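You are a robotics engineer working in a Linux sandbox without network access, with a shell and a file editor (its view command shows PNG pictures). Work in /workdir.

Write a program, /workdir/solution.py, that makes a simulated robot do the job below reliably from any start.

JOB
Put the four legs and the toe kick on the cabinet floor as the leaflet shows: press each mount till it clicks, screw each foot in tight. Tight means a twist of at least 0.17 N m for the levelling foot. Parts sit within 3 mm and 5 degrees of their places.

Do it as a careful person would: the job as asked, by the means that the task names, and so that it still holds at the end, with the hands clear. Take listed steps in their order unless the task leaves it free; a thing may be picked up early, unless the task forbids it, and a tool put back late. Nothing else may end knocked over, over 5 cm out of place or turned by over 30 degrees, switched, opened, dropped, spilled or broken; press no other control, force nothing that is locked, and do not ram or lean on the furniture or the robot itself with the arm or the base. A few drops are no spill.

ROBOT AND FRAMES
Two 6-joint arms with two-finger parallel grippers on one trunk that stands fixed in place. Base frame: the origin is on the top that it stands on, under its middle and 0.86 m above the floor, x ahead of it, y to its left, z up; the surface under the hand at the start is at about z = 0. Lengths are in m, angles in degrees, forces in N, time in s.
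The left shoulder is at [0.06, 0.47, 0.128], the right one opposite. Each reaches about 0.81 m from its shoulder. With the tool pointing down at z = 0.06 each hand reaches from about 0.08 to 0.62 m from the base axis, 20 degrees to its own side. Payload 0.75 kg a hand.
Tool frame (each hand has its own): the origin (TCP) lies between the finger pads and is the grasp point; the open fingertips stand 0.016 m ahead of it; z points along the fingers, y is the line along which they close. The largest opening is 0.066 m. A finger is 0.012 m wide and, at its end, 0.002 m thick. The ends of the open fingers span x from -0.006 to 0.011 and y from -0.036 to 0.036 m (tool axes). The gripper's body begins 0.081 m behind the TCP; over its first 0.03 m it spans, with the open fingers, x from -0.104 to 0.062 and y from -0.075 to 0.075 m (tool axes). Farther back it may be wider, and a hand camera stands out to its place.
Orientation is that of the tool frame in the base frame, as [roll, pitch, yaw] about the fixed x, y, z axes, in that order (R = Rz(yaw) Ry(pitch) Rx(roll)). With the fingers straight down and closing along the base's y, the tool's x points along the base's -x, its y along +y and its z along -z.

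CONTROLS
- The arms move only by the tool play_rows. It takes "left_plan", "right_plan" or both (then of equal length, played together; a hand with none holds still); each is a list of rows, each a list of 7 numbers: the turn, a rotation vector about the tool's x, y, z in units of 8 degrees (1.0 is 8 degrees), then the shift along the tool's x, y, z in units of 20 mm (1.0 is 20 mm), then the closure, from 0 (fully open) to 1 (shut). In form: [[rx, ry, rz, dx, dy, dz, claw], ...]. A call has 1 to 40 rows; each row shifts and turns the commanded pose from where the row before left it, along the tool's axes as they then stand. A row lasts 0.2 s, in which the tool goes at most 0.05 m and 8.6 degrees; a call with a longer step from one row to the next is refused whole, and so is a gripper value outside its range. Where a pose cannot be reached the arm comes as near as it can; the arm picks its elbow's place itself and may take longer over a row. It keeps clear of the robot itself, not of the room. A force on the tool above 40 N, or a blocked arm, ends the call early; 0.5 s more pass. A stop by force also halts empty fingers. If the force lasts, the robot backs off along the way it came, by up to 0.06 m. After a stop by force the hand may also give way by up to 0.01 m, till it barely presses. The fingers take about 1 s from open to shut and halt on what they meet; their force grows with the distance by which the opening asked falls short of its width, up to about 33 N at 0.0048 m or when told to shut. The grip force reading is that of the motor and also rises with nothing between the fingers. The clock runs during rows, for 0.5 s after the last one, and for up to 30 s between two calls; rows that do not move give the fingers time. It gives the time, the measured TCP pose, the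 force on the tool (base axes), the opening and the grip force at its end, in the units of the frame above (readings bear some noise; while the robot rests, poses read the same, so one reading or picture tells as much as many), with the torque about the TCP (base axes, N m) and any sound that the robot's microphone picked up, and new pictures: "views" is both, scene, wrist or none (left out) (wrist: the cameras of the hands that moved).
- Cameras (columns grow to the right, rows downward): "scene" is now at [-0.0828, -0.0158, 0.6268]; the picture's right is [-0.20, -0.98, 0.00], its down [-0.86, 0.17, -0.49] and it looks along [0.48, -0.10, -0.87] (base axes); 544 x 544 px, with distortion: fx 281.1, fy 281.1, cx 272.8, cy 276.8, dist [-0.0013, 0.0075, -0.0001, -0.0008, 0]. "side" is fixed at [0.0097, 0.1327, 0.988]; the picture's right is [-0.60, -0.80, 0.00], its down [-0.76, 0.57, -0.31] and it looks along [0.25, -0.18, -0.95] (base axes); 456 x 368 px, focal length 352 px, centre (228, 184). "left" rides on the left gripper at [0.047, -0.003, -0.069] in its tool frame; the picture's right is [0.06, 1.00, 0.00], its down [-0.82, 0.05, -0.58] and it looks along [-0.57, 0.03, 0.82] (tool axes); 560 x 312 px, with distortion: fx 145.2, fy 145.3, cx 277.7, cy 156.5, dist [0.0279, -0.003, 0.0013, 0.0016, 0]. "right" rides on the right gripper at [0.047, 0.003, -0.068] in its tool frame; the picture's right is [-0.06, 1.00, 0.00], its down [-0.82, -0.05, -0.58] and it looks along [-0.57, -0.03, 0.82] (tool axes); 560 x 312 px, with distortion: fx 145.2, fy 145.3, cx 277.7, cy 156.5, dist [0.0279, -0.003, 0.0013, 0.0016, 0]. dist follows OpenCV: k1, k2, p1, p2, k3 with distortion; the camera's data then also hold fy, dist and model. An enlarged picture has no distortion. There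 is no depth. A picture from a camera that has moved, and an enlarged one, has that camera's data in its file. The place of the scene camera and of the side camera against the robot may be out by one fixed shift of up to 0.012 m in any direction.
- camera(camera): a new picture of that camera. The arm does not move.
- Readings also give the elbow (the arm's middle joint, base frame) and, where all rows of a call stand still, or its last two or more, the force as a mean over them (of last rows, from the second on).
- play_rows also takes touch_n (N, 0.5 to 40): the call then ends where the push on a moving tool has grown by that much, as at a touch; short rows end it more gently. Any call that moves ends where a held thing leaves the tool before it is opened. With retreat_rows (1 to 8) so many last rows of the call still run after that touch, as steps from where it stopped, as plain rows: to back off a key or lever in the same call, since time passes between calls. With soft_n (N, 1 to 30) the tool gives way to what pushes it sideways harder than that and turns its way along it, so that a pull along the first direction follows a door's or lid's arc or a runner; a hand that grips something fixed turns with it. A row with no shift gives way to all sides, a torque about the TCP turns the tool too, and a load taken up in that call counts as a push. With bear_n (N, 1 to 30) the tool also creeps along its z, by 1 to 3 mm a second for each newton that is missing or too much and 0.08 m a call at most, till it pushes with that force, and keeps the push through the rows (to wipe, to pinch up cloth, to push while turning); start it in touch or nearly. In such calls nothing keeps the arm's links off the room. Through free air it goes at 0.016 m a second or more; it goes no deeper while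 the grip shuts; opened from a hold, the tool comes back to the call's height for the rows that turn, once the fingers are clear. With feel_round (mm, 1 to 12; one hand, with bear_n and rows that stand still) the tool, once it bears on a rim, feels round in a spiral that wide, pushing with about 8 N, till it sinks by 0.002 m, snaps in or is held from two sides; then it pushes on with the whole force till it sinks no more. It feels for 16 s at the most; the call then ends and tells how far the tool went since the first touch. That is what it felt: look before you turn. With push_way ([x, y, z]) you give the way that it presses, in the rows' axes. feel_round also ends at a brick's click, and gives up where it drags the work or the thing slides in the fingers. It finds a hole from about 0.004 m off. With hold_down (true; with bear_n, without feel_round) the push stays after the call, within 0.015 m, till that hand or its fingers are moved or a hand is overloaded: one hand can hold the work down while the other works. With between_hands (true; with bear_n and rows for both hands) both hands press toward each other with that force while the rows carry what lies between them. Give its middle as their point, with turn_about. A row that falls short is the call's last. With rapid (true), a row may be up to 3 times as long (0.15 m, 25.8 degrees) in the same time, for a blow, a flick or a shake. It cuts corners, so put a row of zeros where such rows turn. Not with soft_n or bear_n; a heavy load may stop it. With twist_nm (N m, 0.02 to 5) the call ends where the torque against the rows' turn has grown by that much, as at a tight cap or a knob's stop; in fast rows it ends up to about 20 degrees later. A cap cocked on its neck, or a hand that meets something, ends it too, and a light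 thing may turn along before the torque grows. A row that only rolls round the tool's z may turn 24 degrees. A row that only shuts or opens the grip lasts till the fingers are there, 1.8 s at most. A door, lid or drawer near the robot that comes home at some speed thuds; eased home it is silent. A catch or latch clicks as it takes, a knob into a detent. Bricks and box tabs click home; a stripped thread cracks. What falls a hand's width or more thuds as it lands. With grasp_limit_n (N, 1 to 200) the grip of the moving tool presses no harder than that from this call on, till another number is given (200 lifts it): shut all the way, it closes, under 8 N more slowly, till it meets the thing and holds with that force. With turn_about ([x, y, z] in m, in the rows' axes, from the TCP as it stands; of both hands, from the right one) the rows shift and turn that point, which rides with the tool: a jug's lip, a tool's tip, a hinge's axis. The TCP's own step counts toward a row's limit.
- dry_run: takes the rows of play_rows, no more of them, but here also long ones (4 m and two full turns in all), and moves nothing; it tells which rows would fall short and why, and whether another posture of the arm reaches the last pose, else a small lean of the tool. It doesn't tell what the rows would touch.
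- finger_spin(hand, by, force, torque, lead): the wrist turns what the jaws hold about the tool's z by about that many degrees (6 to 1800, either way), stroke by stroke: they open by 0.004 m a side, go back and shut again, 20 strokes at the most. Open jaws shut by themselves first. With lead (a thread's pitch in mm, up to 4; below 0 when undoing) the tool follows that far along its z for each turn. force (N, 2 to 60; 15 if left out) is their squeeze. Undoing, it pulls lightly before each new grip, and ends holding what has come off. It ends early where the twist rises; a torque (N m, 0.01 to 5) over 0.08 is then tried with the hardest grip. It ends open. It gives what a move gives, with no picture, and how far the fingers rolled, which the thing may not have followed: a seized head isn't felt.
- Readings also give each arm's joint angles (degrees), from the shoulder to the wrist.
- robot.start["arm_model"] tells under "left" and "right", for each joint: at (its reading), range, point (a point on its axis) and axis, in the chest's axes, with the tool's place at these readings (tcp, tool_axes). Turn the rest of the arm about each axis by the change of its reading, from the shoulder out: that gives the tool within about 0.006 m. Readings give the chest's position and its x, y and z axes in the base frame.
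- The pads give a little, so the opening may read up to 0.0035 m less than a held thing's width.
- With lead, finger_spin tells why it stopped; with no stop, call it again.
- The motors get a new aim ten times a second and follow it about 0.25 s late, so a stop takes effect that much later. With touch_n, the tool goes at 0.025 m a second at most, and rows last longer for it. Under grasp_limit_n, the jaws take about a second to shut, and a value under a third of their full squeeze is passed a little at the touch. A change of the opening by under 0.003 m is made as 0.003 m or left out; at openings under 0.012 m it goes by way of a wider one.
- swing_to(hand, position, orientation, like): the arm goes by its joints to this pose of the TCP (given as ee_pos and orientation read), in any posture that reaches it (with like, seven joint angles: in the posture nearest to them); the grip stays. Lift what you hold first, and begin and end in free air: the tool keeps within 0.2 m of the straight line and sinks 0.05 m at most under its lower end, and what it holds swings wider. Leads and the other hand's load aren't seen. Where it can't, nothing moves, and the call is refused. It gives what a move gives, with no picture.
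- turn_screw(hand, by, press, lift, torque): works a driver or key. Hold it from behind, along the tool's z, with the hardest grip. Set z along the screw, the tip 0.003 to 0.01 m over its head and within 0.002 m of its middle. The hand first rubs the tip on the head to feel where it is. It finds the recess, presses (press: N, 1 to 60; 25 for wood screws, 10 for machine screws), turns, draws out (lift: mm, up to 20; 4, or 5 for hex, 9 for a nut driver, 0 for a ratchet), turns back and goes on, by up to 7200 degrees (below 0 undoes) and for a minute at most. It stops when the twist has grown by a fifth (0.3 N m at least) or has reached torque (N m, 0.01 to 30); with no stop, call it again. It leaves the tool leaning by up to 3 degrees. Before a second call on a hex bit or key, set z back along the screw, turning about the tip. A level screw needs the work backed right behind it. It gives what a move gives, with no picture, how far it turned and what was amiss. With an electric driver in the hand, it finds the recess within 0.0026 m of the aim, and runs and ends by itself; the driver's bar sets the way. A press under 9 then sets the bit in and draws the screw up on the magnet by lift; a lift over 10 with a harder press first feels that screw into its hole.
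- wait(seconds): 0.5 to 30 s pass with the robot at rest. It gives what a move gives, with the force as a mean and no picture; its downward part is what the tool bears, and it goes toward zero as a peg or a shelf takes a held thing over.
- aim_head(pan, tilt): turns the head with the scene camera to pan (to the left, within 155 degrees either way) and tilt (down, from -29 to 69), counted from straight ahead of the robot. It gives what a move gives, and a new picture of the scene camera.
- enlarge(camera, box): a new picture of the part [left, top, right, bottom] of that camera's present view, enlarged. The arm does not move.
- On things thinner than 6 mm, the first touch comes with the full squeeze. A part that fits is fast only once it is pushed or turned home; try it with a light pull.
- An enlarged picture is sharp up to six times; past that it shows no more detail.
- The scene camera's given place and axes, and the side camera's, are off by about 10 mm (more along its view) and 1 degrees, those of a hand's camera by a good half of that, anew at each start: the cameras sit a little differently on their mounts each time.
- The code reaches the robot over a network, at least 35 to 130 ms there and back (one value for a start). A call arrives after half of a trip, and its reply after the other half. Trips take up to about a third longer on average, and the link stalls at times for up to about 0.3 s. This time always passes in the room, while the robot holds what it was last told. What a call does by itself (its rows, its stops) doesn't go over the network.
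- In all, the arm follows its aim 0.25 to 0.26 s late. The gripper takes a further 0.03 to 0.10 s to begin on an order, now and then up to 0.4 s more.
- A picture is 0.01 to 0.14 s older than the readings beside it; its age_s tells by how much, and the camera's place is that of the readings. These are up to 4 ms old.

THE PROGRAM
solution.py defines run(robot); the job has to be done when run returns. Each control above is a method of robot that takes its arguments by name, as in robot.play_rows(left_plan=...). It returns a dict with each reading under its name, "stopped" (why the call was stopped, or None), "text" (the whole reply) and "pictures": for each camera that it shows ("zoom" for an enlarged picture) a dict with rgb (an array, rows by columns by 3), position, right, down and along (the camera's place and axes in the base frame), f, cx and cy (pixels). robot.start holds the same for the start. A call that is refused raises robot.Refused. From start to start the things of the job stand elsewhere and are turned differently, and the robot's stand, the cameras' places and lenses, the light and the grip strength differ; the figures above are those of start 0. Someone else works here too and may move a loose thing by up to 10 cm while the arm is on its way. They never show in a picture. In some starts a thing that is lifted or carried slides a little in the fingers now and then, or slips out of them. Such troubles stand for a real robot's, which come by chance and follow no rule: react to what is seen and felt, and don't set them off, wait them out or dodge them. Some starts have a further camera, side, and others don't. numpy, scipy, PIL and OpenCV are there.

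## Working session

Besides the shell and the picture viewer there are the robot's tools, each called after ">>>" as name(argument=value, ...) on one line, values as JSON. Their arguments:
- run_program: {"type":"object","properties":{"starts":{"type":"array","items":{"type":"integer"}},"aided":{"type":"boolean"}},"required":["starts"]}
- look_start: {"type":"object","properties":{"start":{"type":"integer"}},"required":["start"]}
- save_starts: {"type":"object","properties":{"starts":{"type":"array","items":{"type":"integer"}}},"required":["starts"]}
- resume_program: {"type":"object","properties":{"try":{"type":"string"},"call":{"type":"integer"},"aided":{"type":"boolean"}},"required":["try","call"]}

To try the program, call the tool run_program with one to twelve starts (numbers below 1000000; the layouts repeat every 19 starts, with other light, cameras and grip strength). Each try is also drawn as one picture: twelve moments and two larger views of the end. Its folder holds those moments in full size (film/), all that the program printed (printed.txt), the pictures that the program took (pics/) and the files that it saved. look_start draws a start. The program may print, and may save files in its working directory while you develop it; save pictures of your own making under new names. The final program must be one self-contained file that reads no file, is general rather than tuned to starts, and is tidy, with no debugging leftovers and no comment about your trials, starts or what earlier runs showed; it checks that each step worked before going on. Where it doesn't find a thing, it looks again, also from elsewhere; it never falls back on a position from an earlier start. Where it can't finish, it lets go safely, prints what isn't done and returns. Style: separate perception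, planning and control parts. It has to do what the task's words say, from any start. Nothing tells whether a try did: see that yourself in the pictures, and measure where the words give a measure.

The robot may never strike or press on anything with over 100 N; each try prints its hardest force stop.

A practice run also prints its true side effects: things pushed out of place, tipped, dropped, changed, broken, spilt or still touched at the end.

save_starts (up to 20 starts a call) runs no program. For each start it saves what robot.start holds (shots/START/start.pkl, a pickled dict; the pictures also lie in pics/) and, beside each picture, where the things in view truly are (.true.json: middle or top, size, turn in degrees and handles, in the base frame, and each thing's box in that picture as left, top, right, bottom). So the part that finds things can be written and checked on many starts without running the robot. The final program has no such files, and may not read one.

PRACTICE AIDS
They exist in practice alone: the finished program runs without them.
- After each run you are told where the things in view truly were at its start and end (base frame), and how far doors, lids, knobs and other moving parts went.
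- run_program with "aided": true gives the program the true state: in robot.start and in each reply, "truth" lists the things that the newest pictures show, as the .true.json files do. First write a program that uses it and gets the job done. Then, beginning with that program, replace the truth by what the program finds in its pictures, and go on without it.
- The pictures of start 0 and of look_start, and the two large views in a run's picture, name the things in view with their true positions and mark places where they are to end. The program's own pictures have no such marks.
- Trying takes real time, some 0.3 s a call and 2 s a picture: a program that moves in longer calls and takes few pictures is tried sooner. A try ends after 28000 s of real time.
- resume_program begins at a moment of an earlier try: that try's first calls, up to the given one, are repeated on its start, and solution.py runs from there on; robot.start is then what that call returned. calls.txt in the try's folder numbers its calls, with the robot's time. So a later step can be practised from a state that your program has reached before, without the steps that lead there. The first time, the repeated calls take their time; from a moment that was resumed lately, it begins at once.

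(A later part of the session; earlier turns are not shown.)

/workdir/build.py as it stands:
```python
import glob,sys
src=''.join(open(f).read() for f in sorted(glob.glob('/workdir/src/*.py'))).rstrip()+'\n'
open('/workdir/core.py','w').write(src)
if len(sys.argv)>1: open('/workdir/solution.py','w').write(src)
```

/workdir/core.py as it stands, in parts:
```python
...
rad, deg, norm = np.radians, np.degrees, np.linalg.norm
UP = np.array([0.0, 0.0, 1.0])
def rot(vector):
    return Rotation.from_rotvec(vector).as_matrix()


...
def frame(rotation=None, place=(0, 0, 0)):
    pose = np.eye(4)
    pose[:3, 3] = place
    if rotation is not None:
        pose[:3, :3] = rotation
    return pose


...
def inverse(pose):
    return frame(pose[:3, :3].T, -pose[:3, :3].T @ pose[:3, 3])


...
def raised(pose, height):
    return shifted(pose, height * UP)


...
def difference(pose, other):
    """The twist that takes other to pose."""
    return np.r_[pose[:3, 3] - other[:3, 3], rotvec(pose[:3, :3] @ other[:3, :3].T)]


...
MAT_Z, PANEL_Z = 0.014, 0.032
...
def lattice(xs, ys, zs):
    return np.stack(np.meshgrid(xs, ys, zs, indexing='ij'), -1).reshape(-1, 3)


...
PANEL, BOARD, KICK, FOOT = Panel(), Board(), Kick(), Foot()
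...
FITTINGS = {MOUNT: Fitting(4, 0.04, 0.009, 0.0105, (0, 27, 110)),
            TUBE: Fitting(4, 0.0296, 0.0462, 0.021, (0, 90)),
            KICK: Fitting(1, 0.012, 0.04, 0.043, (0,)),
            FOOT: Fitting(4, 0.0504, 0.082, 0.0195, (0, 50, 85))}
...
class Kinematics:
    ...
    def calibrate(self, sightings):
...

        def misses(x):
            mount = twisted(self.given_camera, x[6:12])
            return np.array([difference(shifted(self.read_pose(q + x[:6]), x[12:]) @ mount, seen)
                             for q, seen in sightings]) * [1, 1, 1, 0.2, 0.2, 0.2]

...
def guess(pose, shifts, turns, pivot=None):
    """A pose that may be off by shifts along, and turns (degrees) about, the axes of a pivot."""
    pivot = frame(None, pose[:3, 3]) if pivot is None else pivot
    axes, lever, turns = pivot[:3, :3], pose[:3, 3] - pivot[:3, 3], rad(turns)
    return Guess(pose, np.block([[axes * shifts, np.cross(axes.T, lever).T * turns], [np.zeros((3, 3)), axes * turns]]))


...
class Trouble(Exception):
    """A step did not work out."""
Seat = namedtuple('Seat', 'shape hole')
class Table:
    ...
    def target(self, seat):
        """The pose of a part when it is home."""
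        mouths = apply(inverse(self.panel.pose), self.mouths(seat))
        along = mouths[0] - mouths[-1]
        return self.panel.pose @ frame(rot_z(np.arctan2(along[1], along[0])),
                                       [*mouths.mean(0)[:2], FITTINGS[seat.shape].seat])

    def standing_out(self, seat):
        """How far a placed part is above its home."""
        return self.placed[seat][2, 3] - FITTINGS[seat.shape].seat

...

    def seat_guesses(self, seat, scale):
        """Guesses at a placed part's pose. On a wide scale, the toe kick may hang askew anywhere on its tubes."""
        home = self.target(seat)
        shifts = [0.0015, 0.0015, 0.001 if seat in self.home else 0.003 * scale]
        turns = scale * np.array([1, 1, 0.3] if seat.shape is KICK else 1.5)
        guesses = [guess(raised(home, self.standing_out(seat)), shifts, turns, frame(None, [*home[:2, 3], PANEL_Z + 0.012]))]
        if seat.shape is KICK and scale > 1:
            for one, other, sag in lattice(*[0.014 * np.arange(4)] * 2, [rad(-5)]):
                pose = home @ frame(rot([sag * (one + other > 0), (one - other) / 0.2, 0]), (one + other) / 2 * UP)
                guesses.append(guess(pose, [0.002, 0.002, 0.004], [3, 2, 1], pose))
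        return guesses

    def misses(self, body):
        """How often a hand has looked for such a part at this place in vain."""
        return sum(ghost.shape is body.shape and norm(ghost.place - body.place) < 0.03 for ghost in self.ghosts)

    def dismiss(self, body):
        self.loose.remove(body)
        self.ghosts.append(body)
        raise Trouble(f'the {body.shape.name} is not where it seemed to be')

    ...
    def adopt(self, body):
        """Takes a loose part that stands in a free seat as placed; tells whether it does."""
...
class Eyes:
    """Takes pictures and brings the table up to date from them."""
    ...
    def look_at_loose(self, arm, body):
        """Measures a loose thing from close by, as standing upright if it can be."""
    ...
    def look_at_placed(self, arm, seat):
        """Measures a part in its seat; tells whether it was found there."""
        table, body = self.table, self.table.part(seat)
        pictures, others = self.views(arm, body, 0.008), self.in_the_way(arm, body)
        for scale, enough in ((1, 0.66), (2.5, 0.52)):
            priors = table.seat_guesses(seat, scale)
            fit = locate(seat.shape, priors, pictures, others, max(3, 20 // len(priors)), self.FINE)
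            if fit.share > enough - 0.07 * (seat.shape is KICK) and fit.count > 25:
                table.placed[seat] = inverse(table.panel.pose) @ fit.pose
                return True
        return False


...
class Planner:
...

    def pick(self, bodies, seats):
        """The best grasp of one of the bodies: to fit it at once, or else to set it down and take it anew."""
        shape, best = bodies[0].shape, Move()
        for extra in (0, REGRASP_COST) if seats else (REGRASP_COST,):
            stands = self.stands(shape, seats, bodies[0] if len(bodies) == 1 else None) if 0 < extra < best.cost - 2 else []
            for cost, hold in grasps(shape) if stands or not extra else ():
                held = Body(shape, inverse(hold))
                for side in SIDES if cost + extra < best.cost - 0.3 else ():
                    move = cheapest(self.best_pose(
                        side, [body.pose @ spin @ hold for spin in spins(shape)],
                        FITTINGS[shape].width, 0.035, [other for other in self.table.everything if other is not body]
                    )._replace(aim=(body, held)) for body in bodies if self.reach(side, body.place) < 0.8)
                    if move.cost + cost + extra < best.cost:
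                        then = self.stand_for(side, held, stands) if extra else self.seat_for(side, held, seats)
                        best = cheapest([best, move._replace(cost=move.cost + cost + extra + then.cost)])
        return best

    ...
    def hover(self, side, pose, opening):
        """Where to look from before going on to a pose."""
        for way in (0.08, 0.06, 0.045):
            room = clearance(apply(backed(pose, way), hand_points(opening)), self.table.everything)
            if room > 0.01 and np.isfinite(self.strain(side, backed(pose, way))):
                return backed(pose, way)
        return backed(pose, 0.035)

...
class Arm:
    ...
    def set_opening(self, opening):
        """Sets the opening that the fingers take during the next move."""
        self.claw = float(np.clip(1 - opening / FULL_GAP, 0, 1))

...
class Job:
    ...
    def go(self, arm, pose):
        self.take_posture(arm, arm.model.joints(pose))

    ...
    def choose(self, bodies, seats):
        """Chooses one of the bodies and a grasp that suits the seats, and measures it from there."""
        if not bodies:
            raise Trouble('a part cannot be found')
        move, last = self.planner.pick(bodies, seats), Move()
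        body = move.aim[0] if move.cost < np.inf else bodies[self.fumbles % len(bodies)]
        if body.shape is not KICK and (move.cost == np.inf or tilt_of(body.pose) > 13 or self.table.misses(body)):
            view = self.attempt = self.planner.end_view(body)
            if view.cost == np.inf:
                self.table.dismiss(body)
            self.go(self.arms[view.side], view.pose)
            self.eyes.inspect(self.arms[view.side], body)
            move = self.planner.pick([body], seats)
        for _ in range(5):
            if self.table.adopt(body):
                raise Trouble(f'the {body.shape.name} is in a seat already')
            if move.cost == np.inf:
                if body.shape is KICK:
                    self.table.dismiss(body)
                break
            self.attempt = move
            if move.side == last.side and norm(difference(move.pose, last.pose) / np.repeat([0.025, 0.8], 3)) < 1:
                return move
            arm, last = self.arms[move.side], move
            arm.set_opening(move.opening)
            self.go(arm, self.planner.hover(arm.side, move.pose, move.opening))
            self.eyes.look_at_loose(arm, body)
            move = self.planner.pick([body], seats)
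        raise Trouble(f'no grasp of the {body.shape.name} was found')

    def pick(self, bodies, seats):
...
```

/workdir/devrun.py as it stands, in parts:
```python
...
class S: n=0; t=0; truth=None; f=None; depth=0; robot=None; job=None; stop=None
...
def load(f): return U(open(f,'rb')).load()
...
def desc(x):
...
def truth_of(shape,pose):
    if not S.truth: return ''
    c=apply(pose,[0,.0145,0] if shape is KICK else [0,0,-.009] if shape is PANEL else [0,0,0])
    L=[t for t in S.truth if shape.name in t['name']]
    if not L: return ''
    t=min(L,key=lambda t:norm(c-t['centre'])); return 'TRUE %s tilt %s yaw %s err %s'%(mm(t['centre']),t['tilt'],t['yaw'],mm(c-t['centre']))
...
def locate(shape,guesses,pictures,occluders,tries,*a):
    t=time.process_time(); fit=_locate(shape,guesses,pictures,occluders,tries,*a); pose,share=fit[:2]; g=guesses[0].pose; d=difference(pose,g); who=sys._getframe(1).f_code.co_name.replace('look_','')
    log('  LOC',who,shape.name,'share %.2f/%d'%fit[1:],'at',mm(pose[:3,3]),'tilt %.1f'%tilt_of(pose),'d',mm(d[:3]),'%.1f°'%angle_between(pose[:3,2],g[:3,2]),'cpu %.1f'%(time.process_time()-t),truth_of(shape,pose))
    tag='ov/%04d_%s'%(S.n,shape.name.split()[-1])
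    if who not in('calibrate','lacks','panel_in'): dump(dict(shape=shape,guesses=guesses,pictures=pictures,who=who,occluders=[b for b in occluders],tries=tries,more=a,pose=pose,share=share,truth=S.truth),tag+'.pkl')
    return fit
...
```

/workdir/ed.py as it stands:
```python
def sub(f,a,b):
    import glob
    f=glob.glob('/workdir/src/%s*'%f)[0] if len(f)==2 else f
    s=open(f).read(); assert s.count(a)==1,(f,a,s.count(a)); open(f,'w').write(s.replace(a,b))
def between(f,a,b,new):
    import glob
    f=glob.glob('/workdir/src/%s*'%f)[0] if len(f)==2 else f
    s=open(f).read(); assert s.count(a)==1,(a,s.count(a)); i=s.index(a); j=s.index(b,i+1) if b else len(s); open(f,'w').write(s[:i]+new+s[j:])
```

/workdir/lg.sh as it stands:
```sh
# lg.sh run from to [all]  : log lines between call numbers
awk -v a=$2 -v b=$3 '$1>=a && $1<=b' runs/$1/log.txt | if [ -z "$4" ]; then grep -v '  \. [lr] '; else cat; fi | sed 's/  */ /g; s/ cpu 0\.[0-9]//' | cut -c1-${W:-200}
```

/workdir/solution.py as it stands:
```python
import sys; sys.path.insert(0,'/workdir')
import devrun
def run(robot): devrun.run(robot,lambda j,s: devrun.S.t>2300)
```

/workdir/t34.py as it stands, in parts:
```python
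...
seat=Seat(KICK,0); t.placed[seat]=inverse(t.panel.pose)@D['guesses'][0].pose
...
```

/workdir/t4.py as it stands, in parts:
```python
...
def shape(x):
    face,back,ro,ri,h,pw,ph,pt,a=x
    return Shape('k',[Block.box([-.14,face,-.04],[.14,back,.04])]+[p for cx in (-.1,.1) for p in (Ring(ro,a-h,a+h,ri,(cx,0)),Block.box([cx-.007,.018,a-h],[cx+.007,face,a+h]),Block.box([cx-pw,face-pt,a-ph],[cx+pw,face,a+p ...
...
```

View /workdir/view/a.png

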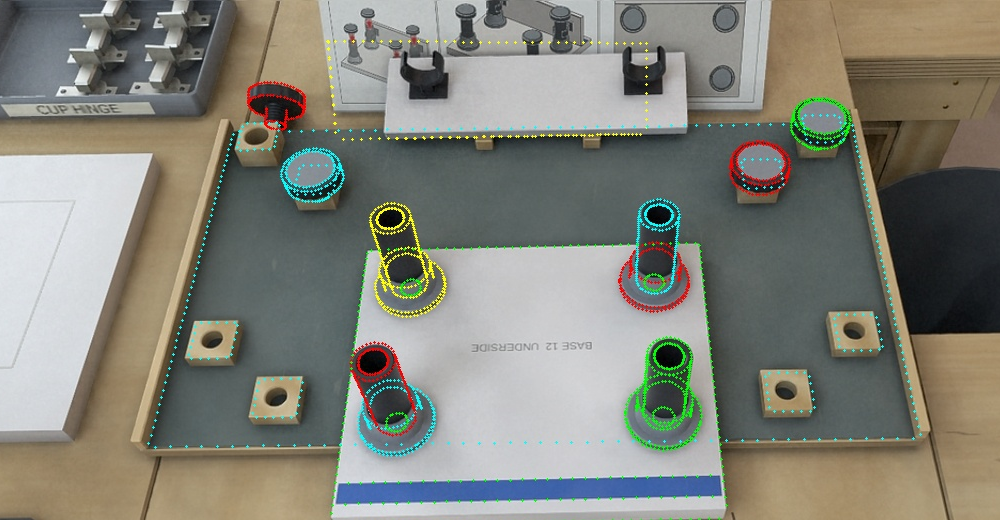

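```bash
cd /workdir && for s in 104 51 41 50 75 94; do echo "== $s"; grep -n "^ *[0-9]* *[0-9.]* *!! TROUBLE" runs/042_start$s/log.txt | awk '{k=$2} k!=p{print} {p=k}' | cut -c1-120; done; grep -n "LOC at_placed\|LOC in_hand\|HUNT\|SEAT\|plan p\|insert\|twist_home\|    tube@" runs/042_start104/log.txt | awk '$2>=400 && $2<=640' | grep -v mount | cut -c1-190 | head -70
```

```text
== 104
625: 377  519.5       !! TROUBLE the tube is not in the fingers
900: 553  723.3     !! TROUBLE the tube is not in its seat
933: 568  749.1       !! TROUBLE the tube is not in its seat
967: 583  765.6       !! TROUBLE the tube is not in its seat
996: 595  774.8   !! TROUBLE the tube is in a seat already
== 51
664: 428  534.9     !! TROUBLE the tube is not in its seat
== 41
1223: 785 1041.0   !! TROUBLE the foot has moved
1264: 809 1102.4   !! TROUBLE no grasp of the foot was found
== 50
1330: 851 1045.2       !! TROUBLE the foot is not in its seat
== 75
215: 137  211.0   !! TROUBLE the left arm did not get where it should
== 94
532: 330  435.4   !! TROUBLE the tube is not in the fingers
677: 405  548.8     LOC in_hand tube share 0.86/106 at [258.6 214.3 130.4] tilt 0.3 d [-0.1  0.2  1.4] 0.1° cpu 0.1 TRUE [253. 226. 132.] tilt 0 yaw 28.0 err [  5.6 -11.7  -1.6]
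680: 405  548.8     plan put Move(0.2 left [224.4  52.1 108.8]/0°/149 52 tube0) cpu 0.1
681: 405  548.8   insert left Move(0.2 left [224.4  52.1 108.8]/0°/149 52 tube0) 
686: 409  552.0         LOC in_hand tube share 0.87/108 at [255.8  34.5 115.3] tilt 0.4 d [-0.1  0.   0.1] 0.1° cpu 0.1 TRUE [249.  47. 116.] tilt 1 yaw 5.0 err [  6.8 -12.5  -0.7]
688: 411  554.2         LOC in_hand tube share 0.81/101 at [225.2  51.1 113.2] tilt 0.5 d [-0.2  0.2  0.2] 0.4° cpu 0.1 TRUE [218.  64. 114.] tilt 0 yaw 5.0 err [  7.2 -12.9  -0.8]
713: 433  575.1       LOC in_hand tube share 0.78/83 at [225.2  52.2  77.7] tilt 0.5 d [-0.3  0.1  0.4] 0.4° cpu 0.2 TRUE [219.  65.  78.] tilt 0 yaw 5.0 err [  6.2 -12.8  -0.3]
723: 438  579.5         LOC at_placed tube share 0.87/93 at [225.4  52.5  77.4] tilt 0.5 d [ 0.4  0.3 -0.4] 0.4° cpu 0.1 TRUE [219.  65.  78.] tilt 0 yaw 5.0 err [  6.4 -12.5  -0.6]
726: 438  579.5     plan pick Move(2.3 right [ 517.4 -149.1   84.2]/28°/-147 52 [tube@[ 521. -146.   54.]/1° tube@[10.  0. 29.]/149°]) cpu 1.0
730: 441  590.1     plan pick Move(1.8 right [ 517.8 -149.4   81.6]/29°/-146 52 [tube@[ 522. -146.   51.]/0° tube@[10.  0. 29.]/149°]) cpu 0.5
744: 450  599.9     LOC in_hand tube share 0.80/95 at [ 520.5 -146.6  106.7] tilt 0.2 d [-2.2 -1.6 -0.4] 0.5° cpu 0.1 TRUE [ 513. -135.  109.] tilt 1 yaw -48.0 err [  7.5 -11.6  -2.3]
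747: 450  599.9     plan put Move(0.6 right [423.1  49.  108.6]/29°/-120 52 tube1) cpu 0.0
748: 450  599.9   insert right Move(0.6 right [423.1  49.  108.6]/29°/-120 52 tube1) 
753: 454  605.2         LOC in_hand tube share 0.81/93 at [436.9  67.9 117.6] tilt 1.1 d [-0.2 -0.8 -0. ] 1.1° cpu 0.1 TRUE [431.  80. 120.] tilt 2 yaw -24.0 err [  5.9 -12.1  -2.4]
755: 456  607.6         LOC in_hand tube share 0.75/87 at [423.   51.1 110. ] tilt 0.4 d [-0.1 -0.1  0. ] 0.2° cpu 0.2 TRUE [417.  63. 112.] tilt 1 yaw -24.0 err [  6.  -11.9  -2. ]
780: 478  628.5       LOC in_hand tube share 0.86/74 at [424.9  52.4  76.1] tilt 2.0 d [0.3 1.2 0.2] 1.5° cpu 0.1 TRUE [419.  64.  78.] tilt 0 yaw -24.0 err [  5.9 -11.6  -1.9]
790: 483  632.8         LOC at_placed tube share 0.78/88 at [425.6  52.7  75.6] tilt 0.4 d [-0.2 -0.4  0.4] 0.4° cpu 0.2 TRUE [419.  64.  78.] tilt 0 yaw -24.0 err [  6.6 -11.3  -2.4]
793: 483  632.8     plan pick Move(4.2 left [602.1 230.   67.3]/11°/179 52 [tube@[591. 230.  40.]/38° tube@[16.  0. 24.]/129°]) cpu 0.5
797: 486  645.4     HUNT tube share 0.94/129 at [591.5 229.7  41.1] tilt 36.9 d [0.1 0.1 1.1] cpu 2.5 TRUE [586. 240.  40.] tilt 38 yaw -66.0 err [  5.5 -10.3   1.1]
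798: 486  645.4     plan pick Move(3.8 left [601.6 229.9  68.6]/13°/-179 52 [tube@[592. 230.  41.]/36° tube@[16.  0. 24.]/129°]) cpu 0.4
801: 488  654.5     plan pick Move(4.4 left [603.5 230.8  64.7]/10°/177 52 [tube@[592. 230.  38.]/39° tube@[16.  0. 24.]/129°]) cpu 0.5
815: 497  664.4     LOC in_hand tube share 0.91/88 at [592.5 226.6  97.9] tilt 40.0 d [0.5 0.6 0.1] 1.2° cpu 0.0 TRUE [585. 237. 100.] tilt 38 yaw -67.0 err [  7.5 -10.4  -2.1]
818: 497  664.4     plan put Move(2.2 left [234.2 176.1 104.4]/49°/1 52 tube2) cpu 0.0
819: 497  664.4   insert left Move(2.2 left [234.2 176.1 104.4]/49°/1 52 tube2) 
824: 501  672.1         LOC in_hand tube share 0.82/82 at [224.9 216.1 112.9] tilt 2.7 d [-1.3  0.2 -0.1] 3.8° cpu 0.1 TRUE [222. 229. 113.] tilt 5 yaw 122.0 err [  2.9 -12.9  -0.1]
826: 503  674.5         LOC in_hand tube share 0.78/79 at [223.8 176.9 114.9] tilt 0.5 d [-0.   0.  -0.8] 0.6° cpu 0.2 TRUE [221. 190. 116.] tilt 2 yaw 122.0 err [  2.8 -13.1  -1.1]
842: 516  686.6       LOC in_hand tube share 0.73/62 at [223.7 177.4  92.1] tilt 0.7 d [-0.2 -0.   0.7] 0.6° cpu 0.3 TRUE [221. 190.  92.] tilt 1 yaw 121.0 err [  2.7 -12.6   0.1]
852: 521  691.2         LOC at_placed tube share 0.86/104 at [223.7 177.4  90.1] tilt 1.1 d [-0.2  0.1 -1.4] 1.1° cpu 0.1 TRUE [221. 190.  92.] tilt 1 yaw 121.0 err [  2.7 -12.6  -1.9]
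854: 521  691.2 twist_home tube2 
860: 524  694.4         LOC at_placed tube share 0.93/96 at [226.3 177.   90.7] tilt 1.1 d [ 1.7 -0.3 -1. ] 1.1° cpu 0.0 TRUE [221. 190.  92.] tilt 1 yaw 121.0 err [  5.3 -13.   -1.3]
898: 553  723.3       LOC at_placed tube share 0.37/39 at [224.8 177.7  89.3] tilt 0.8 d [ 0.9  0.1 -0.7] 0.8° cpu 0.3 TRUE [219. 190.  78.] tilt 1 yaw 121.0 err [  5.8 -12.3  11.3]
899: 553  723.3       LOC at_placed tube share 0.33/36 at [224.5 176.9  88.7] tilt 1.3 d [ 0.7 -0.7 -1.3] 1.3° cpu 0.2 TRUE [219. 190.  78.] tilt 1 yaw 121.0 err [  5.5 -13.1  10.7]
911: 565  735.4      SEAT tube@[424. 176.  77.]/0° share 0.76 colour 0.85 sight 0.86 
913: 565  735.4      SEAT tube@[225.  52.  78.]/0° share 0.94 colour 0.58 sight 0.76 
915: 565  735.4      SEAT tube@[425.  53.  77.]/0° share 0.85 colour 0.73 sight 0.76 
917: 565  735.4      SEAT tube@[225. 176.  90.]/1° share 0.33 colour 0.71 sight 0.98 
925: 565  735.4 twist_home tube2 
931: 568  749.1         LOC at_placed tube share 0.42/44 at [223.3 178.8  88. ] tilt 0.3 d [ 0.1  0.5 -1.3] 0.3° cpu 0.3 TRUE [219. 190.  78.] tilt 1 yaw 121.0 err [  4.3 -11.2  10. ]
932: 568  749.1         LOC at_placed tube share 0.46/48 at [223.2 178.3  83.9] tilt 0.4 d [ 0.1  0.1 -5.5] 0.5° cpu 0.3 TRUE [219. 190.  78.] tilt 1 yaw 121.0 err [  4.2 -11.7   5.9]
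945: 580  757.2      SEAT tube@[424. 176.  77.]/0° share 0.78 colour 0.86 sight 0.86 
947: 580  757.2      SEAT tube@[225.  52.  78.]/0° share 0.95 colour 0.58 sight 0.76 
949: 580  757.2      SEAT tube@[425.  53.  77.]/0° share 0.87 colour 0.74 sight 0.73 
951: 580  757.2      SEAT tube@[225. 176.  90.]/1° share 0.37 colour 0.71 sight 0.98 
959: 580  757.2 twist_home tube2 
965: 583  765.6         LOC at_placed tube share 0.52/54 at [223.9 178.6  85.5] tilt 0.6 d [ 0.6  0.5 -3.5] 0.6° cpu 0.3 TRUE [219. 190.  78.] tilt 1 yaw 121.0 err [  4.9 -11.4   7.5]
966: 583  765.6         LOC at_placed tube share 0.35/39 at [223.4 178.7  92.8] tilt 0.9 d [0.2 0.5 3.7] 0.9° cpu 0.2 TRUE [219. 190.  78.] tilt 1 yaw 121.0 err [  4.4 -11.3  14.8]
979: 595  774.8      SEAT tube@[424. 176.  77.]/0° share 0.79 colour 0.86 sight 0.86 
981: 595  774.8      SEAT tube@[225.  52.  78.]/0° share 0.95 colour 0.58 sight 0.79 
983: 595  774.8      SEAT tube@[425.  53.  77.]/0° share 0.85 colour 0.72 sight 0.76 
985: 595  774.8      SEAT tube@[225. 176.  90.]/1° share 0.37 colour 0.70 sight 0.98 
992: 595  774.8       tube@[228. 178.  71.]/0° q 0.67 TRUE [219. 190.  78.] tilt 1 yaw 121.0 err [  8.6 -11.5  -6.6]
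995: 595  774.8     plan pick Move(4.9 left [230.3 176.  102.7]/19°/139 52 [tube@[228. 178.  71.]/0° tube@[-7.  0. 31.]/159°]) cpu 1.1
1001: 604  782.1      SEAT tube@[424. 176.  77.]/0° share 0.78 colour 0.85 sight 0.86 
1003: 604  782.1      SEAT tube@[225.  52.  78.]/0° share 0.94 colour 0.61 sight 0.78 
1005: 604  782.1      SEAT tube@[425.  53.  77.]/0° share 0.85 colour 0.72 sight 0.76 
1007: 604  782.1      SEAT tube@[228. 178.  71.]/0° share 0.93 colour 0.74 sight 0.83 
1015: 604  782.1 twist_home tube2 
1021: 607  788.8         LOC at_placed tube share 0.89/96 at [223.9 177.3  75.7] tilt 0.8 d [ 1.1 -0.7  4.9] 0.8° cpu 0.2 TRUE [219. 190.  78.] tilt 1 yaw 121.0 err [  4.9 -12.7  -2.3]
1055: 632  814.0       LOC at_placed tube share 0.91/100 at [223.4 178.5  76. ] tilt 0.6 d [ 1.  -0.2  0.3] 0.5° cpu 0.0 TRUE [218. 191.  78.] tilt 1 yaw 120.0 err [  5.4 -12.5  -2. ]
```

```bash
cd /workdir && W=175 sh lg.sh 042_start51 415 428 | tail -n 9; echo; W=175 sh lg.sh 042_start50 835 851 all | tail -n 26; echo;  W=175 sh lg.sh 042_start41 778 830 | grep -v "SEAT\|lacks\|@.*q 0\|panel_in" | head -n 40
```

```text
 425 532.9 withdraw right [0.0, -0.0, 0.055] 
 426 534.9 check_seat right tube0 
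 427 534.9 LOC at_panel panel share 0.99/85 at [286.7 -1.1 32. ] tilt 0.0 d [-0.4 -0.5 0. ] 0.0° TRUE [291. 9. 23.] tilt 0 yaw -90.0 err [ -4.3 -10.1 0. ]
 428 534.9 LOC at_placed tube share 0.47/50 at [332.2 -99.4 86.8] tilt 1.0 d [-0.2 1.1 -2.7] 1.0° TRUE [336. -91. 78.] tilt 1 yaw 167.0 err [-3.8 -8.4 8.8]
 428 534.9 LOC at_placed tube share 0.41/45 at [332.3 -99.9 90.2] tilt 0.4 d [-0.1 0.6 0.8] 0.4° TRUE [336. -91. 78.] tilt 1 yaw 167.0 err [-3.7 -8.9 12.2]
 428 534.9 !! TROUBLE the tube is not in its seat
 428 534.9 !! TROUBLE the tube is not in its seat
 428 534.9 back_off 
 428 534.9 relax 

 839 1034.8 press [334.4 -87.4 130.3]/48°/149 9 None 
 840 1035.8 . r 2 [334.5 -87.8 151.2] 48.5° q6 110 F [-1.1 3.4 4.1] tz -0.01 gap 50.2 
 841 1036.8 . r 2 [334.4 -87.7 151. ] 48.7° q6 111 F [-2.2 0.4 6.6] tz -0.05 gap 50.2 
 842 1037.7 . r 2 [331.9 -87.5 141. ] 47.1° q6 111 F [1.4 1.1 3. ] tz 0.13 gap 50.2 
 843 1038.7 . r 2 [332. -87.2 140.8] 48.4° q6 111 F [-4.8 -1.1 7.9] tz -0.08 gap 50.2 
 844 1039.7 . r 2 [332. -87.3 140.7] 48.5° q6 112 F [-2.8 -1.1 13.2] tz 0.04 gap 50.2 
 844 1039.7 relax 
 845 1040.6 . r 2 [332. -87.3 140.9] 48.4° q6 111 F [-0.5 0.2 0. ] tz 0.04 gap 50.2 
 846 1040.6 LOC in_hand foot share 0.59/53 at [338.9 -91.9 124.4] tilt 0.7 d [ 0.4 -0.3 -0. ] 0.8° TRUE [331. -87. 123.] tilt 0 yaw -137.0 err [ 7.9 -4.9 1.4]
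 846 1040.6 LOC in_hand foot share 0.55/50 at [337.8 -90.7 124.1] tilt 2.1 d [-0.7 0.9 -0.4] 2.3° TRUE [331. -87. 123.] tilt 0 yaw -137.0 err [ 6.8 -3.7 1.1]
 846 1040.6 let_go right 0.066 
 846 1040.6 relax 
 847 1042.3 . r 2 [332. -87.3 140.9] 48.4° q6 111 F [-0.9 -0.3 -0.6] tz 0.02 gap 50.2 
 847 1042.3 grip 0.066 
 848 1043.3 . r 1 [332. -87.2 141. ] 48.4° q6 111 F [-0.7 -5.3 -0.9] tz 0.08 gap 66.1 
 848 1043.3 withdraw right [-0.035, 0.021, 0.037] 
 849 1045.2 . r 7 [296.5 -65.5 178.9] 48.4° q6 109 F [-1.9 -9.5 -1.1] tz 0.01 gap 66.1 
 849 1045.2 check_seat right foot0 
 850 1045.2 LOC at_panel panel share 1.00/9 at [295.3 9. 32. ] tilt 0.0 d [-0. -0.2 0. ] 0.0° TRUE [287. 14. 23.] tilt 0 yaw -91.0 err [ 8.3 -5. 0. ]
 851 1045.2 LOC at_placed foot share 0.56/57 at [337.4 -90.6 123.9] tilt 1.8 d [-3.5 1.3 -0.7] 1.8° TRUE [331. -87. 123.] tilt 0 yaw -137.0 err [ 6.4 -3.6 0.9]
 851 1045.2 LOC at_placed foot share 0.51/52 at [337.3 -90.6 124. ] tilt 2.4 d [-3.6 1.3 -0.6] 2.4° TRUE [331. -87. 123.] tilt 0 yaw -137.0 err [ 6.3 -3.6 1. ]
 851 1045.2 !! TROUBLE the foot is not in its seat
 851 1045.2 !! TROUBLE the foot is not in its seat
 851 1045.2 !! TROUBLE the foot is not in its seat
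 851 1045.2 back_off 
 851 1045.2 relax 

 778 993.8 LOC at_placed foot share 0.74/86 at [346.8 169.6 113.8] tilt 0.2 d [-0.3 0.3 -0.4] 0.1° TRUE [338. 159. 114.] tilt 0 yaw 22.0 err [ 8.8 10.6 -0.2]
 778 993.8 == STEP foot home 12 placed 12
 778 993.8 pick [foot@[ 535. -182. 21.]/60°] [foot0] 
 778 993.8 plan pick Move(7.6 right [ 542.2 -184.5 36.5]/16°/-172 66 [foot@[ 535. -182. 21.]/60° foot@[10. 0. 14.]/109°]) cpu 5.1
 778 993.8 plan end_view Move(1.0 right [ 569.9 -189.7 136. ]/23°/50 None None)
 781 1013.8 HUNT foot share 0.77/88 at [ 534. -181.9 18.9] tilt 61.3 d [-1. 0.3 -1.9] cpu 8.6 TRUE [ 520. -195. 20.] tilt 59 yaw -159.0 err [14. 13.1 -1.1]
 781 1013.8 plan pick Move(8.4 right [ 541.3 -181.8 34.7]/8°/179 66 [foot@[ 534. -182. 19.]/61° foot@[10. 0. 14.]/109°]) cpu 4.6
 783 1033.5 LOC at_loose foot share 0.77/89 at [ 535.1 -181.8 20.7] tilt 60.3 d [1.1 0.1 1.8] 1.1° TRUE [ 520. -195. 20.] tilt 59 yaw -159.0 err [15.1 13.2 0.7]
 783 1033.5 plan pick Move(7.6 right [ 542.3 -184.3 36.4]/16°/-174 66 [foot@[ 535. -182. 21.]/60° foot@[10. 0. 14.]/109°]) cpu 5.3
 785 1041.0 LOC at_loose foot share 0.84/74 at [ 539. -180.3 16. ] tilt 58.3 d [ 4. 1.5 -4.7] 2.0° TRUE [ 520. -195. 20.] tilt 59 yaw -159.0 err [19. 14.7 -4. ]
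 785 1041.0 !! TROUBLE the foot has moved
 785 1041.0 back_off 
 785 1041.0 relax 
 786 1042.3 withdraw right [-0.007, -0.012, 0.048] 
 787 1044.1 take_stock foot 
 797 1049.9 SEARCH panel [302.5 69.2 32. ]/179°/-89 TRUE [292. 59. 23.] tilt 0 yaw -90.0 err [10.5 10.2 0. ]
 797 1049.9 == STEP foot home 12 placed 12
 797 1049.9 pick [foot@[ 536. -182. 20.]/57°] [foot0] 
 797 1049.9 plan pick Move(7.8 right [ 547. -187.3 34.9]/33°/-153 66 [foot@[ 536. -182. 20.]/57° foot@[ 8. 0. 18.]/129°]) cpu 2.5
 797 1049.9 plan end_view Move(1.0 right [ 570.1 -190. 135.9]/23°/50 None None)
 799 1063.3 HUNT foot share 0.76/88 at [ 534.3 -182.2 20.5] tilt 59.5 d [-1.3 -0.1 0.4] cpu 6.0 TRUE [ 520. -195. 20.] tilt 59 yaw -159.0 err [14.3 12.8 0.5]
 799 1063.3 plan pick Move(9.3 right [ 541.1 -182.1 36.5]/10°/-179 66 [foot@[ 534. -182. 20.]/59° foot@[10. 0. 14.]/109°]) cpu 2.3
 801 1078.2 LOC at_loose foot share 0.69/80 at [ 534.9 -181.9 21.8] tilt 59.2 d [0.6 0.4 1.3] 0.3° TRUE [ 520. -195. 20.] tilt 59 yaw -159.0 err [14.9 13.1 1.8]
 801 1078.2 plan pick Move(8.0 right [ 547. -187.7 35.9]/37°/-152 61 [foot@[ 535. -182. 22.]/59° foot@[ 8. 0. 18.]/129°]) cpu 2.2
 803 1083.8 LOC at_loose foot share 0.81/92 at [ 534.4 -182.5 20.2] tilt 59.1 d [-0.5 -0.6 -1.5] 0.4° TRUE [ 520. -195. 20.] tilt 59 yaw -159.0 err [14.4 12.5 0.2]
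 803 1083.8 plan pick Move(9.1 right [ 541.1 -182.3 36.3]/10°/-178 66 [foot@[ 534. -182. 20.]/59° foot@[10. 0. 14.]/109°]) cpu 3.2
 805 1090.4 LOC at_loose foot share 0.63/72 at [ 534.5 -182.1 22.2] tilt 58.7 d [0. 0.4 2. ] 0.5° TRUE [ 520. -195. 20.] tilt 59 yaw -159.0 err [14.5 12.9 2.2]
 805 1090.4 plan pick Move(7.4 right [ 546.4 -187.8 36.4]/37°/-152 66 [foot@[ 534. -182. 22.]/58° foot@[ 8. 0. 18.]/129°]) cpu 1.9
 807 1095.7 LOC at_loose foot share 0.79/90 at [ 534.7 -182.4 19.9] tilt 58.9 d [ 0.3 -0.3 -2.3] 0.3° TRUE [ 520. -195. 20.] tilt 59 yaw -159.0 err [14.7 12.6 -0.1]
 807 1095.7 plan pick Move(9.2 right [ 541.4 -182.2 36. ]/11°/-178 66 [foot@[ 535. -182. 20.]/58° foot@[10. 0. 14.]/109°]) cpu 3.4
 809 1102.4 LOC at_loose foot share 0.67/77 at [ 535.2 -181.8 22.2] tilt 57.9 d [0.4 0.6 2.3] 1.0° TRUE [ 520. -195. 20.] tilt 59 yaw -159.0 err [15.2 13.2 2.2]
 809 1102.4 plan pick Move(7.4 right [ 546.9 -187.6 36.6]/37°/-151 66 [foot@[ 535. -182. 22.]/57° foot@[ 8. 0. 18.]/129°]) cpu 2.2
 809 1102.4 !! TROUBLE no grasp of the foot was found
 809 1102.4 back_off 
 809 1102.4 relax 
 810 1106.1 withdraw right [-0.01, 0.001, 0.049] 
 811 1107.9 take_stock foot 
 821 1113.6 SEARCH panel [302.5 69.2 32. ]/179°/-89 TRUE [292. 59. 23.] tilt 0 yaw -90.0 err [10.5 10.2 0. ]
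 821 1113.6 == STEP foot home 12 placed 12
 821 1113.6 pick [foot@[ 536. -182. 21.]/60°] [foot0] 
```

```bash
cd /workdir && W=200 sh lg.sh 042_start75 128 139 all | tail -n 22 | head -n 16; grep -n "pull" -A14 runs/042_start75/log.txt | cut -c1-130 | head -n 40; grep -c " pull" runs/042*/log.txt | grep -v ":0"
```

```text
 129 175.4 withdraw left [-0.0, 0.002, 0.055] 
 130 177.4 . l 7 [385.5 172.9 111.3] 1.8° q6 -25 F [ 0.1 0.9 -4.6] tz -0.07 gap 62.0 
 130 177.4 check_seat left mount1 
 131 177.4 LOC at_panel panel share 1.00/80 at [345.1 70.9 31. ] tilt 0.0 d [ 0.9 -0. -1. ] 0.0° TRUE [338. 70. 23.] tilt 0 yaw -89.0 err [ 7.1 0.9 -1. ]
 132 177.4 LOC at_placed mount share 0.94/127 at [386.4 172.1 39.6] tilt 0.4 d [-0.1 -0.3 -0.7] 0.4° TRUE [382. 171. 41.] tilt 0 yaw -107.0 err [ 4.4 1.1 -1.4]
 132 177.4 == STEP mount home 2 placed 2
 132 177.4 pick [mount@[ 194. -119. 26.]/112°] [] 
 132 177.4 plan pick Move(9.7 left [ 174. -115.7 28.9]/32°/173 62 [mount@[ 194. -119. 26.]/112° mount@[-15. 0. 14.]/99°]) cpu 3.7
 132 177.4 plan end_view Move(0.3 right [ 277.9 -120. 123.9]/25°/-45 None None)
 133 185.7 . l 17 [237.6 426.7 276.7] 3.5° q6 2 F [ 3. -1.9 4.3] tz 0.09 gap 62.0 
 134 191.3 . r 25 [ 280. -116.7 122. ] 26.0° q6 -76 F [-5.4 -8.5 -1.4] tz -0.12 gap 66.0 
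 135 191.3 HUNT mount share 0.85/99 at [ 193.8 -119.4 23.8] tilt 111.3 d [-0.3 -0.5 -1.9] cpu 3.1 TRUE [ 184. -118. 25.] tilt 111 yaw 50.0 err [ 9.8 -1.4 -1.2]
 135 191.3 plan pick Move(10.7 left [ 172.5 -117.5 26.5]/41°/-9 62 [mount@[ 194. -119. 24.]/111° mount@[14. 0. 16.]/109°]) cpu 3.9
 136 204.1 . r 25 [ 255.8 -422.4 278.3] 2.9° q6 -2 F [4.2 1.1 3.8] tz 0.11 gap 66.0 
 137 211.0 . l 34 [ 143.8 -112.8 97.1] 41.2° q6 92 F [ 2.1 13.3 1.2] tz 0.11 gap 62.0 left hand out of reach, approached as far as the arm can
 137 211.0 !! TROUBLE the left arm did not get where it should
1458: 939 1281.7     pull 15 0.01961 
1459- 940 1282.7         . l 2 [504.8 366.6  50.1] 2.0° q6 -105 F [ 9.5 -3.2 -9.5] tz 0.13 gap 50.2  
1460- 942 1294.4         . l 2 [504.3 367.1  51.1] 2.0° q6 -105 F [ -4.8   1.  -18.1] tz 0.06 gap 50.2  
1461- 944 1306.1         . l 2 [504.3 367.1  52.3] 2.0° q6 -105 F [ -1.2   0.3 -17.3] tz 0.08 gap 50.2  
1462- 946 1317.7         . l 2 [504.4 367.2  53.8] 2.0° q6 -105 F [ -2.3  -0.3 -17.6] tz 0.06 gap 50.2  
1463- 948 1329.4         . l 2 [504.5 367.6  55.3] 1.9° q6 -105 F [  0.5   0.5 -16.1] tz 0.04 gap 50.2  
1464- 950 1341.1         . l 2 [504.6 367.7  56.7] 1.9° q6 -105 F [ -0.9   0.3 -16.8] tz 0.05 gap 50.2  
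1465- 952 1352.7         . l 2 [504.6 368.   58.1] 1.8° q6 -105 F [  1.3   0.6 -17.5] tz -0.02 gap 50.2  
1466- 953 1363.3   withdraw left [0.0, 0.0, 0.045] 
1467- 954 1365.2       . l 6 [510.8 367.2 115.5] 0.1° q6 -105 F [ 0.1  0.2 -5.4] tz -0.02 gap 50.0  
1468- 955 1365.2     LOC in_hand foot share 0.77/85 at [511.3 366.3  95.2] tilt 0.5 d [ 0.6 -0.9  1.7] 0.6° cpu 0.1 TRUE [511. 361
1469- 955 1365.2 == STEP foot home 12 placed 12
1470- 955 1365.2 deliver left [foot3] 
1471- 955 1365.2     plan put Move(0.2 left [249.8 145.8 134.8]/0°/-129 66 foot3) cpu 0.0
1472- 955 1365.2   insert left Move(0.2 left [249.8 145.8 134.8]/0°/-129 66 foot3) 
runs/042_start110/log.txt:1
runs/042_start75/log.txt:1
runs/042_start94/log.txt:1
```

```bash
cd /workdir && cat > e15.py <<'EOF'
from ed import *
between('55','    def seat_guesses(','    def misses(','''    def seat_guesses(self, seat, scale):
        """Guesses at a placed part's pose. On a wide scale it may be at any height, and the toe kick may hang askew."""
        home, heights = self.target(seat), np.arange(0, FITTINGS[seat.shape].travel * (scale > 1), 0.007)
        shifts = [0.0015, 0.0015, 0.001 if seat in self.home else 0.003]
        turns = scale * np.array([1, 1, 0.3] if seat.shape is KICK else 1.5)
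        guesses = [guess(raised(home, height), shifts, turns, frame(None, [*home[:2, 3], PANEL_Z + 0.012]))
                   for height in (self.standing_out(seat), *heights)]
        for one, other, sag in lattice(heights[::2], heights[::2], [rad(-5)]) if seat.shape is KICK else ():
            pose = home @ frame(rot([sag, (one - other) / 0.2, 0]), (one + other) / 2 * UP)
            guesses.append(guess(pose, [0.002, 0.002, 0.004], [3, 2, 1], pose))
        return guesses

''')
sub('55','max(3, 20 // len(priors))','max(3, 24 // len(priors))')
between('80','''        for _ in range(5):
            if self.table.adopt(body):''','''    def pick(self''','''        for looks in range(4):
            if self.table.adopt(body):
                raise Trouble(f'the {body.shape.name} is in a seat already')
            if move.cost == np.inf:
                if body.shape is KICK:
                    self.table.dismiss(body)
                raise Trouble(f'no grasp of the {body.shape.name} was found')
            self.attempt = move
            if looks == 3 or move.side == last.side and norm(
                    difference(move.pose, last.pose) / np.repeat([0.025, 0.8], 3)) < 1:
                return move
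            arm, last = self.arms[move.side], move
            arm.set_opening(move.opening)
            self.go(arm, self.planner.hover(arm.side, move.pose, move.opening))
            self.eyes.look_at_loose(arm, body)
            move = self.planner.pick([body], seats)

''')
EOF
python e15.py; export OMP_NUM_THREADS=1; python build.py x; python t34.py runs/039_start72/ov/0469_kick.pkl runs/039_start72/ck/0439.pkl
cat > t35.py <<'EOF'
import sys,time,devrun,dev
from devrun import *
D=load(sys.argv[1]); S.truth=D['truth']; t=load(sys.argv[2])['job'].table; seat=Seat(D['shape'],int(sys.argv[3]))
t.placed[seat]=inverse(t.panel.pose)@D['guesses'][0].pose
for sc in (1,2.5):
  t0=time.process_time(); G=t.seat_guesses(seat,sc)
  f=core.locate(seat.shape,G,D['pictures'],D['occluders'],max(3,24//len(G)),Eyes.FINE); print(len(G),'%.2f/%d'%f[1:],desc(f.pose),truth_of(seat.shape,f.pose),time.process_time()-t0)
EOF
python t35.py runs/042_start104/ov/0553_tube.pkl runs/042_start104/ck/0521.pkl 2; sed -n 1,40p solution.py; awk 'length>120' solution.py | wc -l
```

```text
(np.float64(0.6152116011042447), np.float64(192.45513158277305)) [344.7 -43.3  93.9]/171°/-91 TRUE [349. -37.  92.] tilt 10 yaw -90.0 err [10.1 -6.5  0.2] 2.337400315 [-4.5 -6.7]
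1 0.47/50 [225.1 177.3  86.4]/179°/179 TRUE [219. 190.  78.] tilt 1 yaw 121.0 err [  6.1 -12.7   8.4] 0.24650868599999998
4 0.78/83 [223.5 177.4  76.3]/179°/179 TRUE [219. 190.  78.] tilt 1 yaw 121.0 err [  4.5 -12.6  -1.7] 0.23267425200000003
"""Fits four legs and the toe kick to the cabinet floor, as the leaflet shows."""
from collections import Counter, namedtuple
from contextlib import suppress

import cv2
import numpy as np
from scipy.optimize import least_squares
from scipy.spatial.transform import Rotation

# ----------------------------------------------------------------------------
# Geometry
# ----------------------------------------------------------------------------

rad, deg, norm = np.radians, np.degrees, np.linalg.norm
UP = np.array([0.0, 0.0, 1.0])


def rot(vector):
    return Rotation.from_rotvec(vector).as_matrix()


def rotvec(matrix):
    return Rotation.from_matrix(matrix[:3, :3]).as_rotvec()


def rot_y(angle):
    c, s = np.cos(angle), np.sin(angle)
    return np.array([[c, 0, s], [0, 1, 0], [-s, 0, c]])


def rot_z(angle):
    c, s = np.cos(angle), np.sin(angle)
    return np.array([[c, -s, 0], [s, c, 0], [0, 0, 1]])


def frame(rotation=None, place=(0, 0, 0)):
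    pose = np.eye(4)
    pose[:3, 3] = place
    if rotation is not None:
        pose[:3, :3] = rotation
13
```

```bash
cd /workdir && cp -r src src_043
```

```text
(no output)
```

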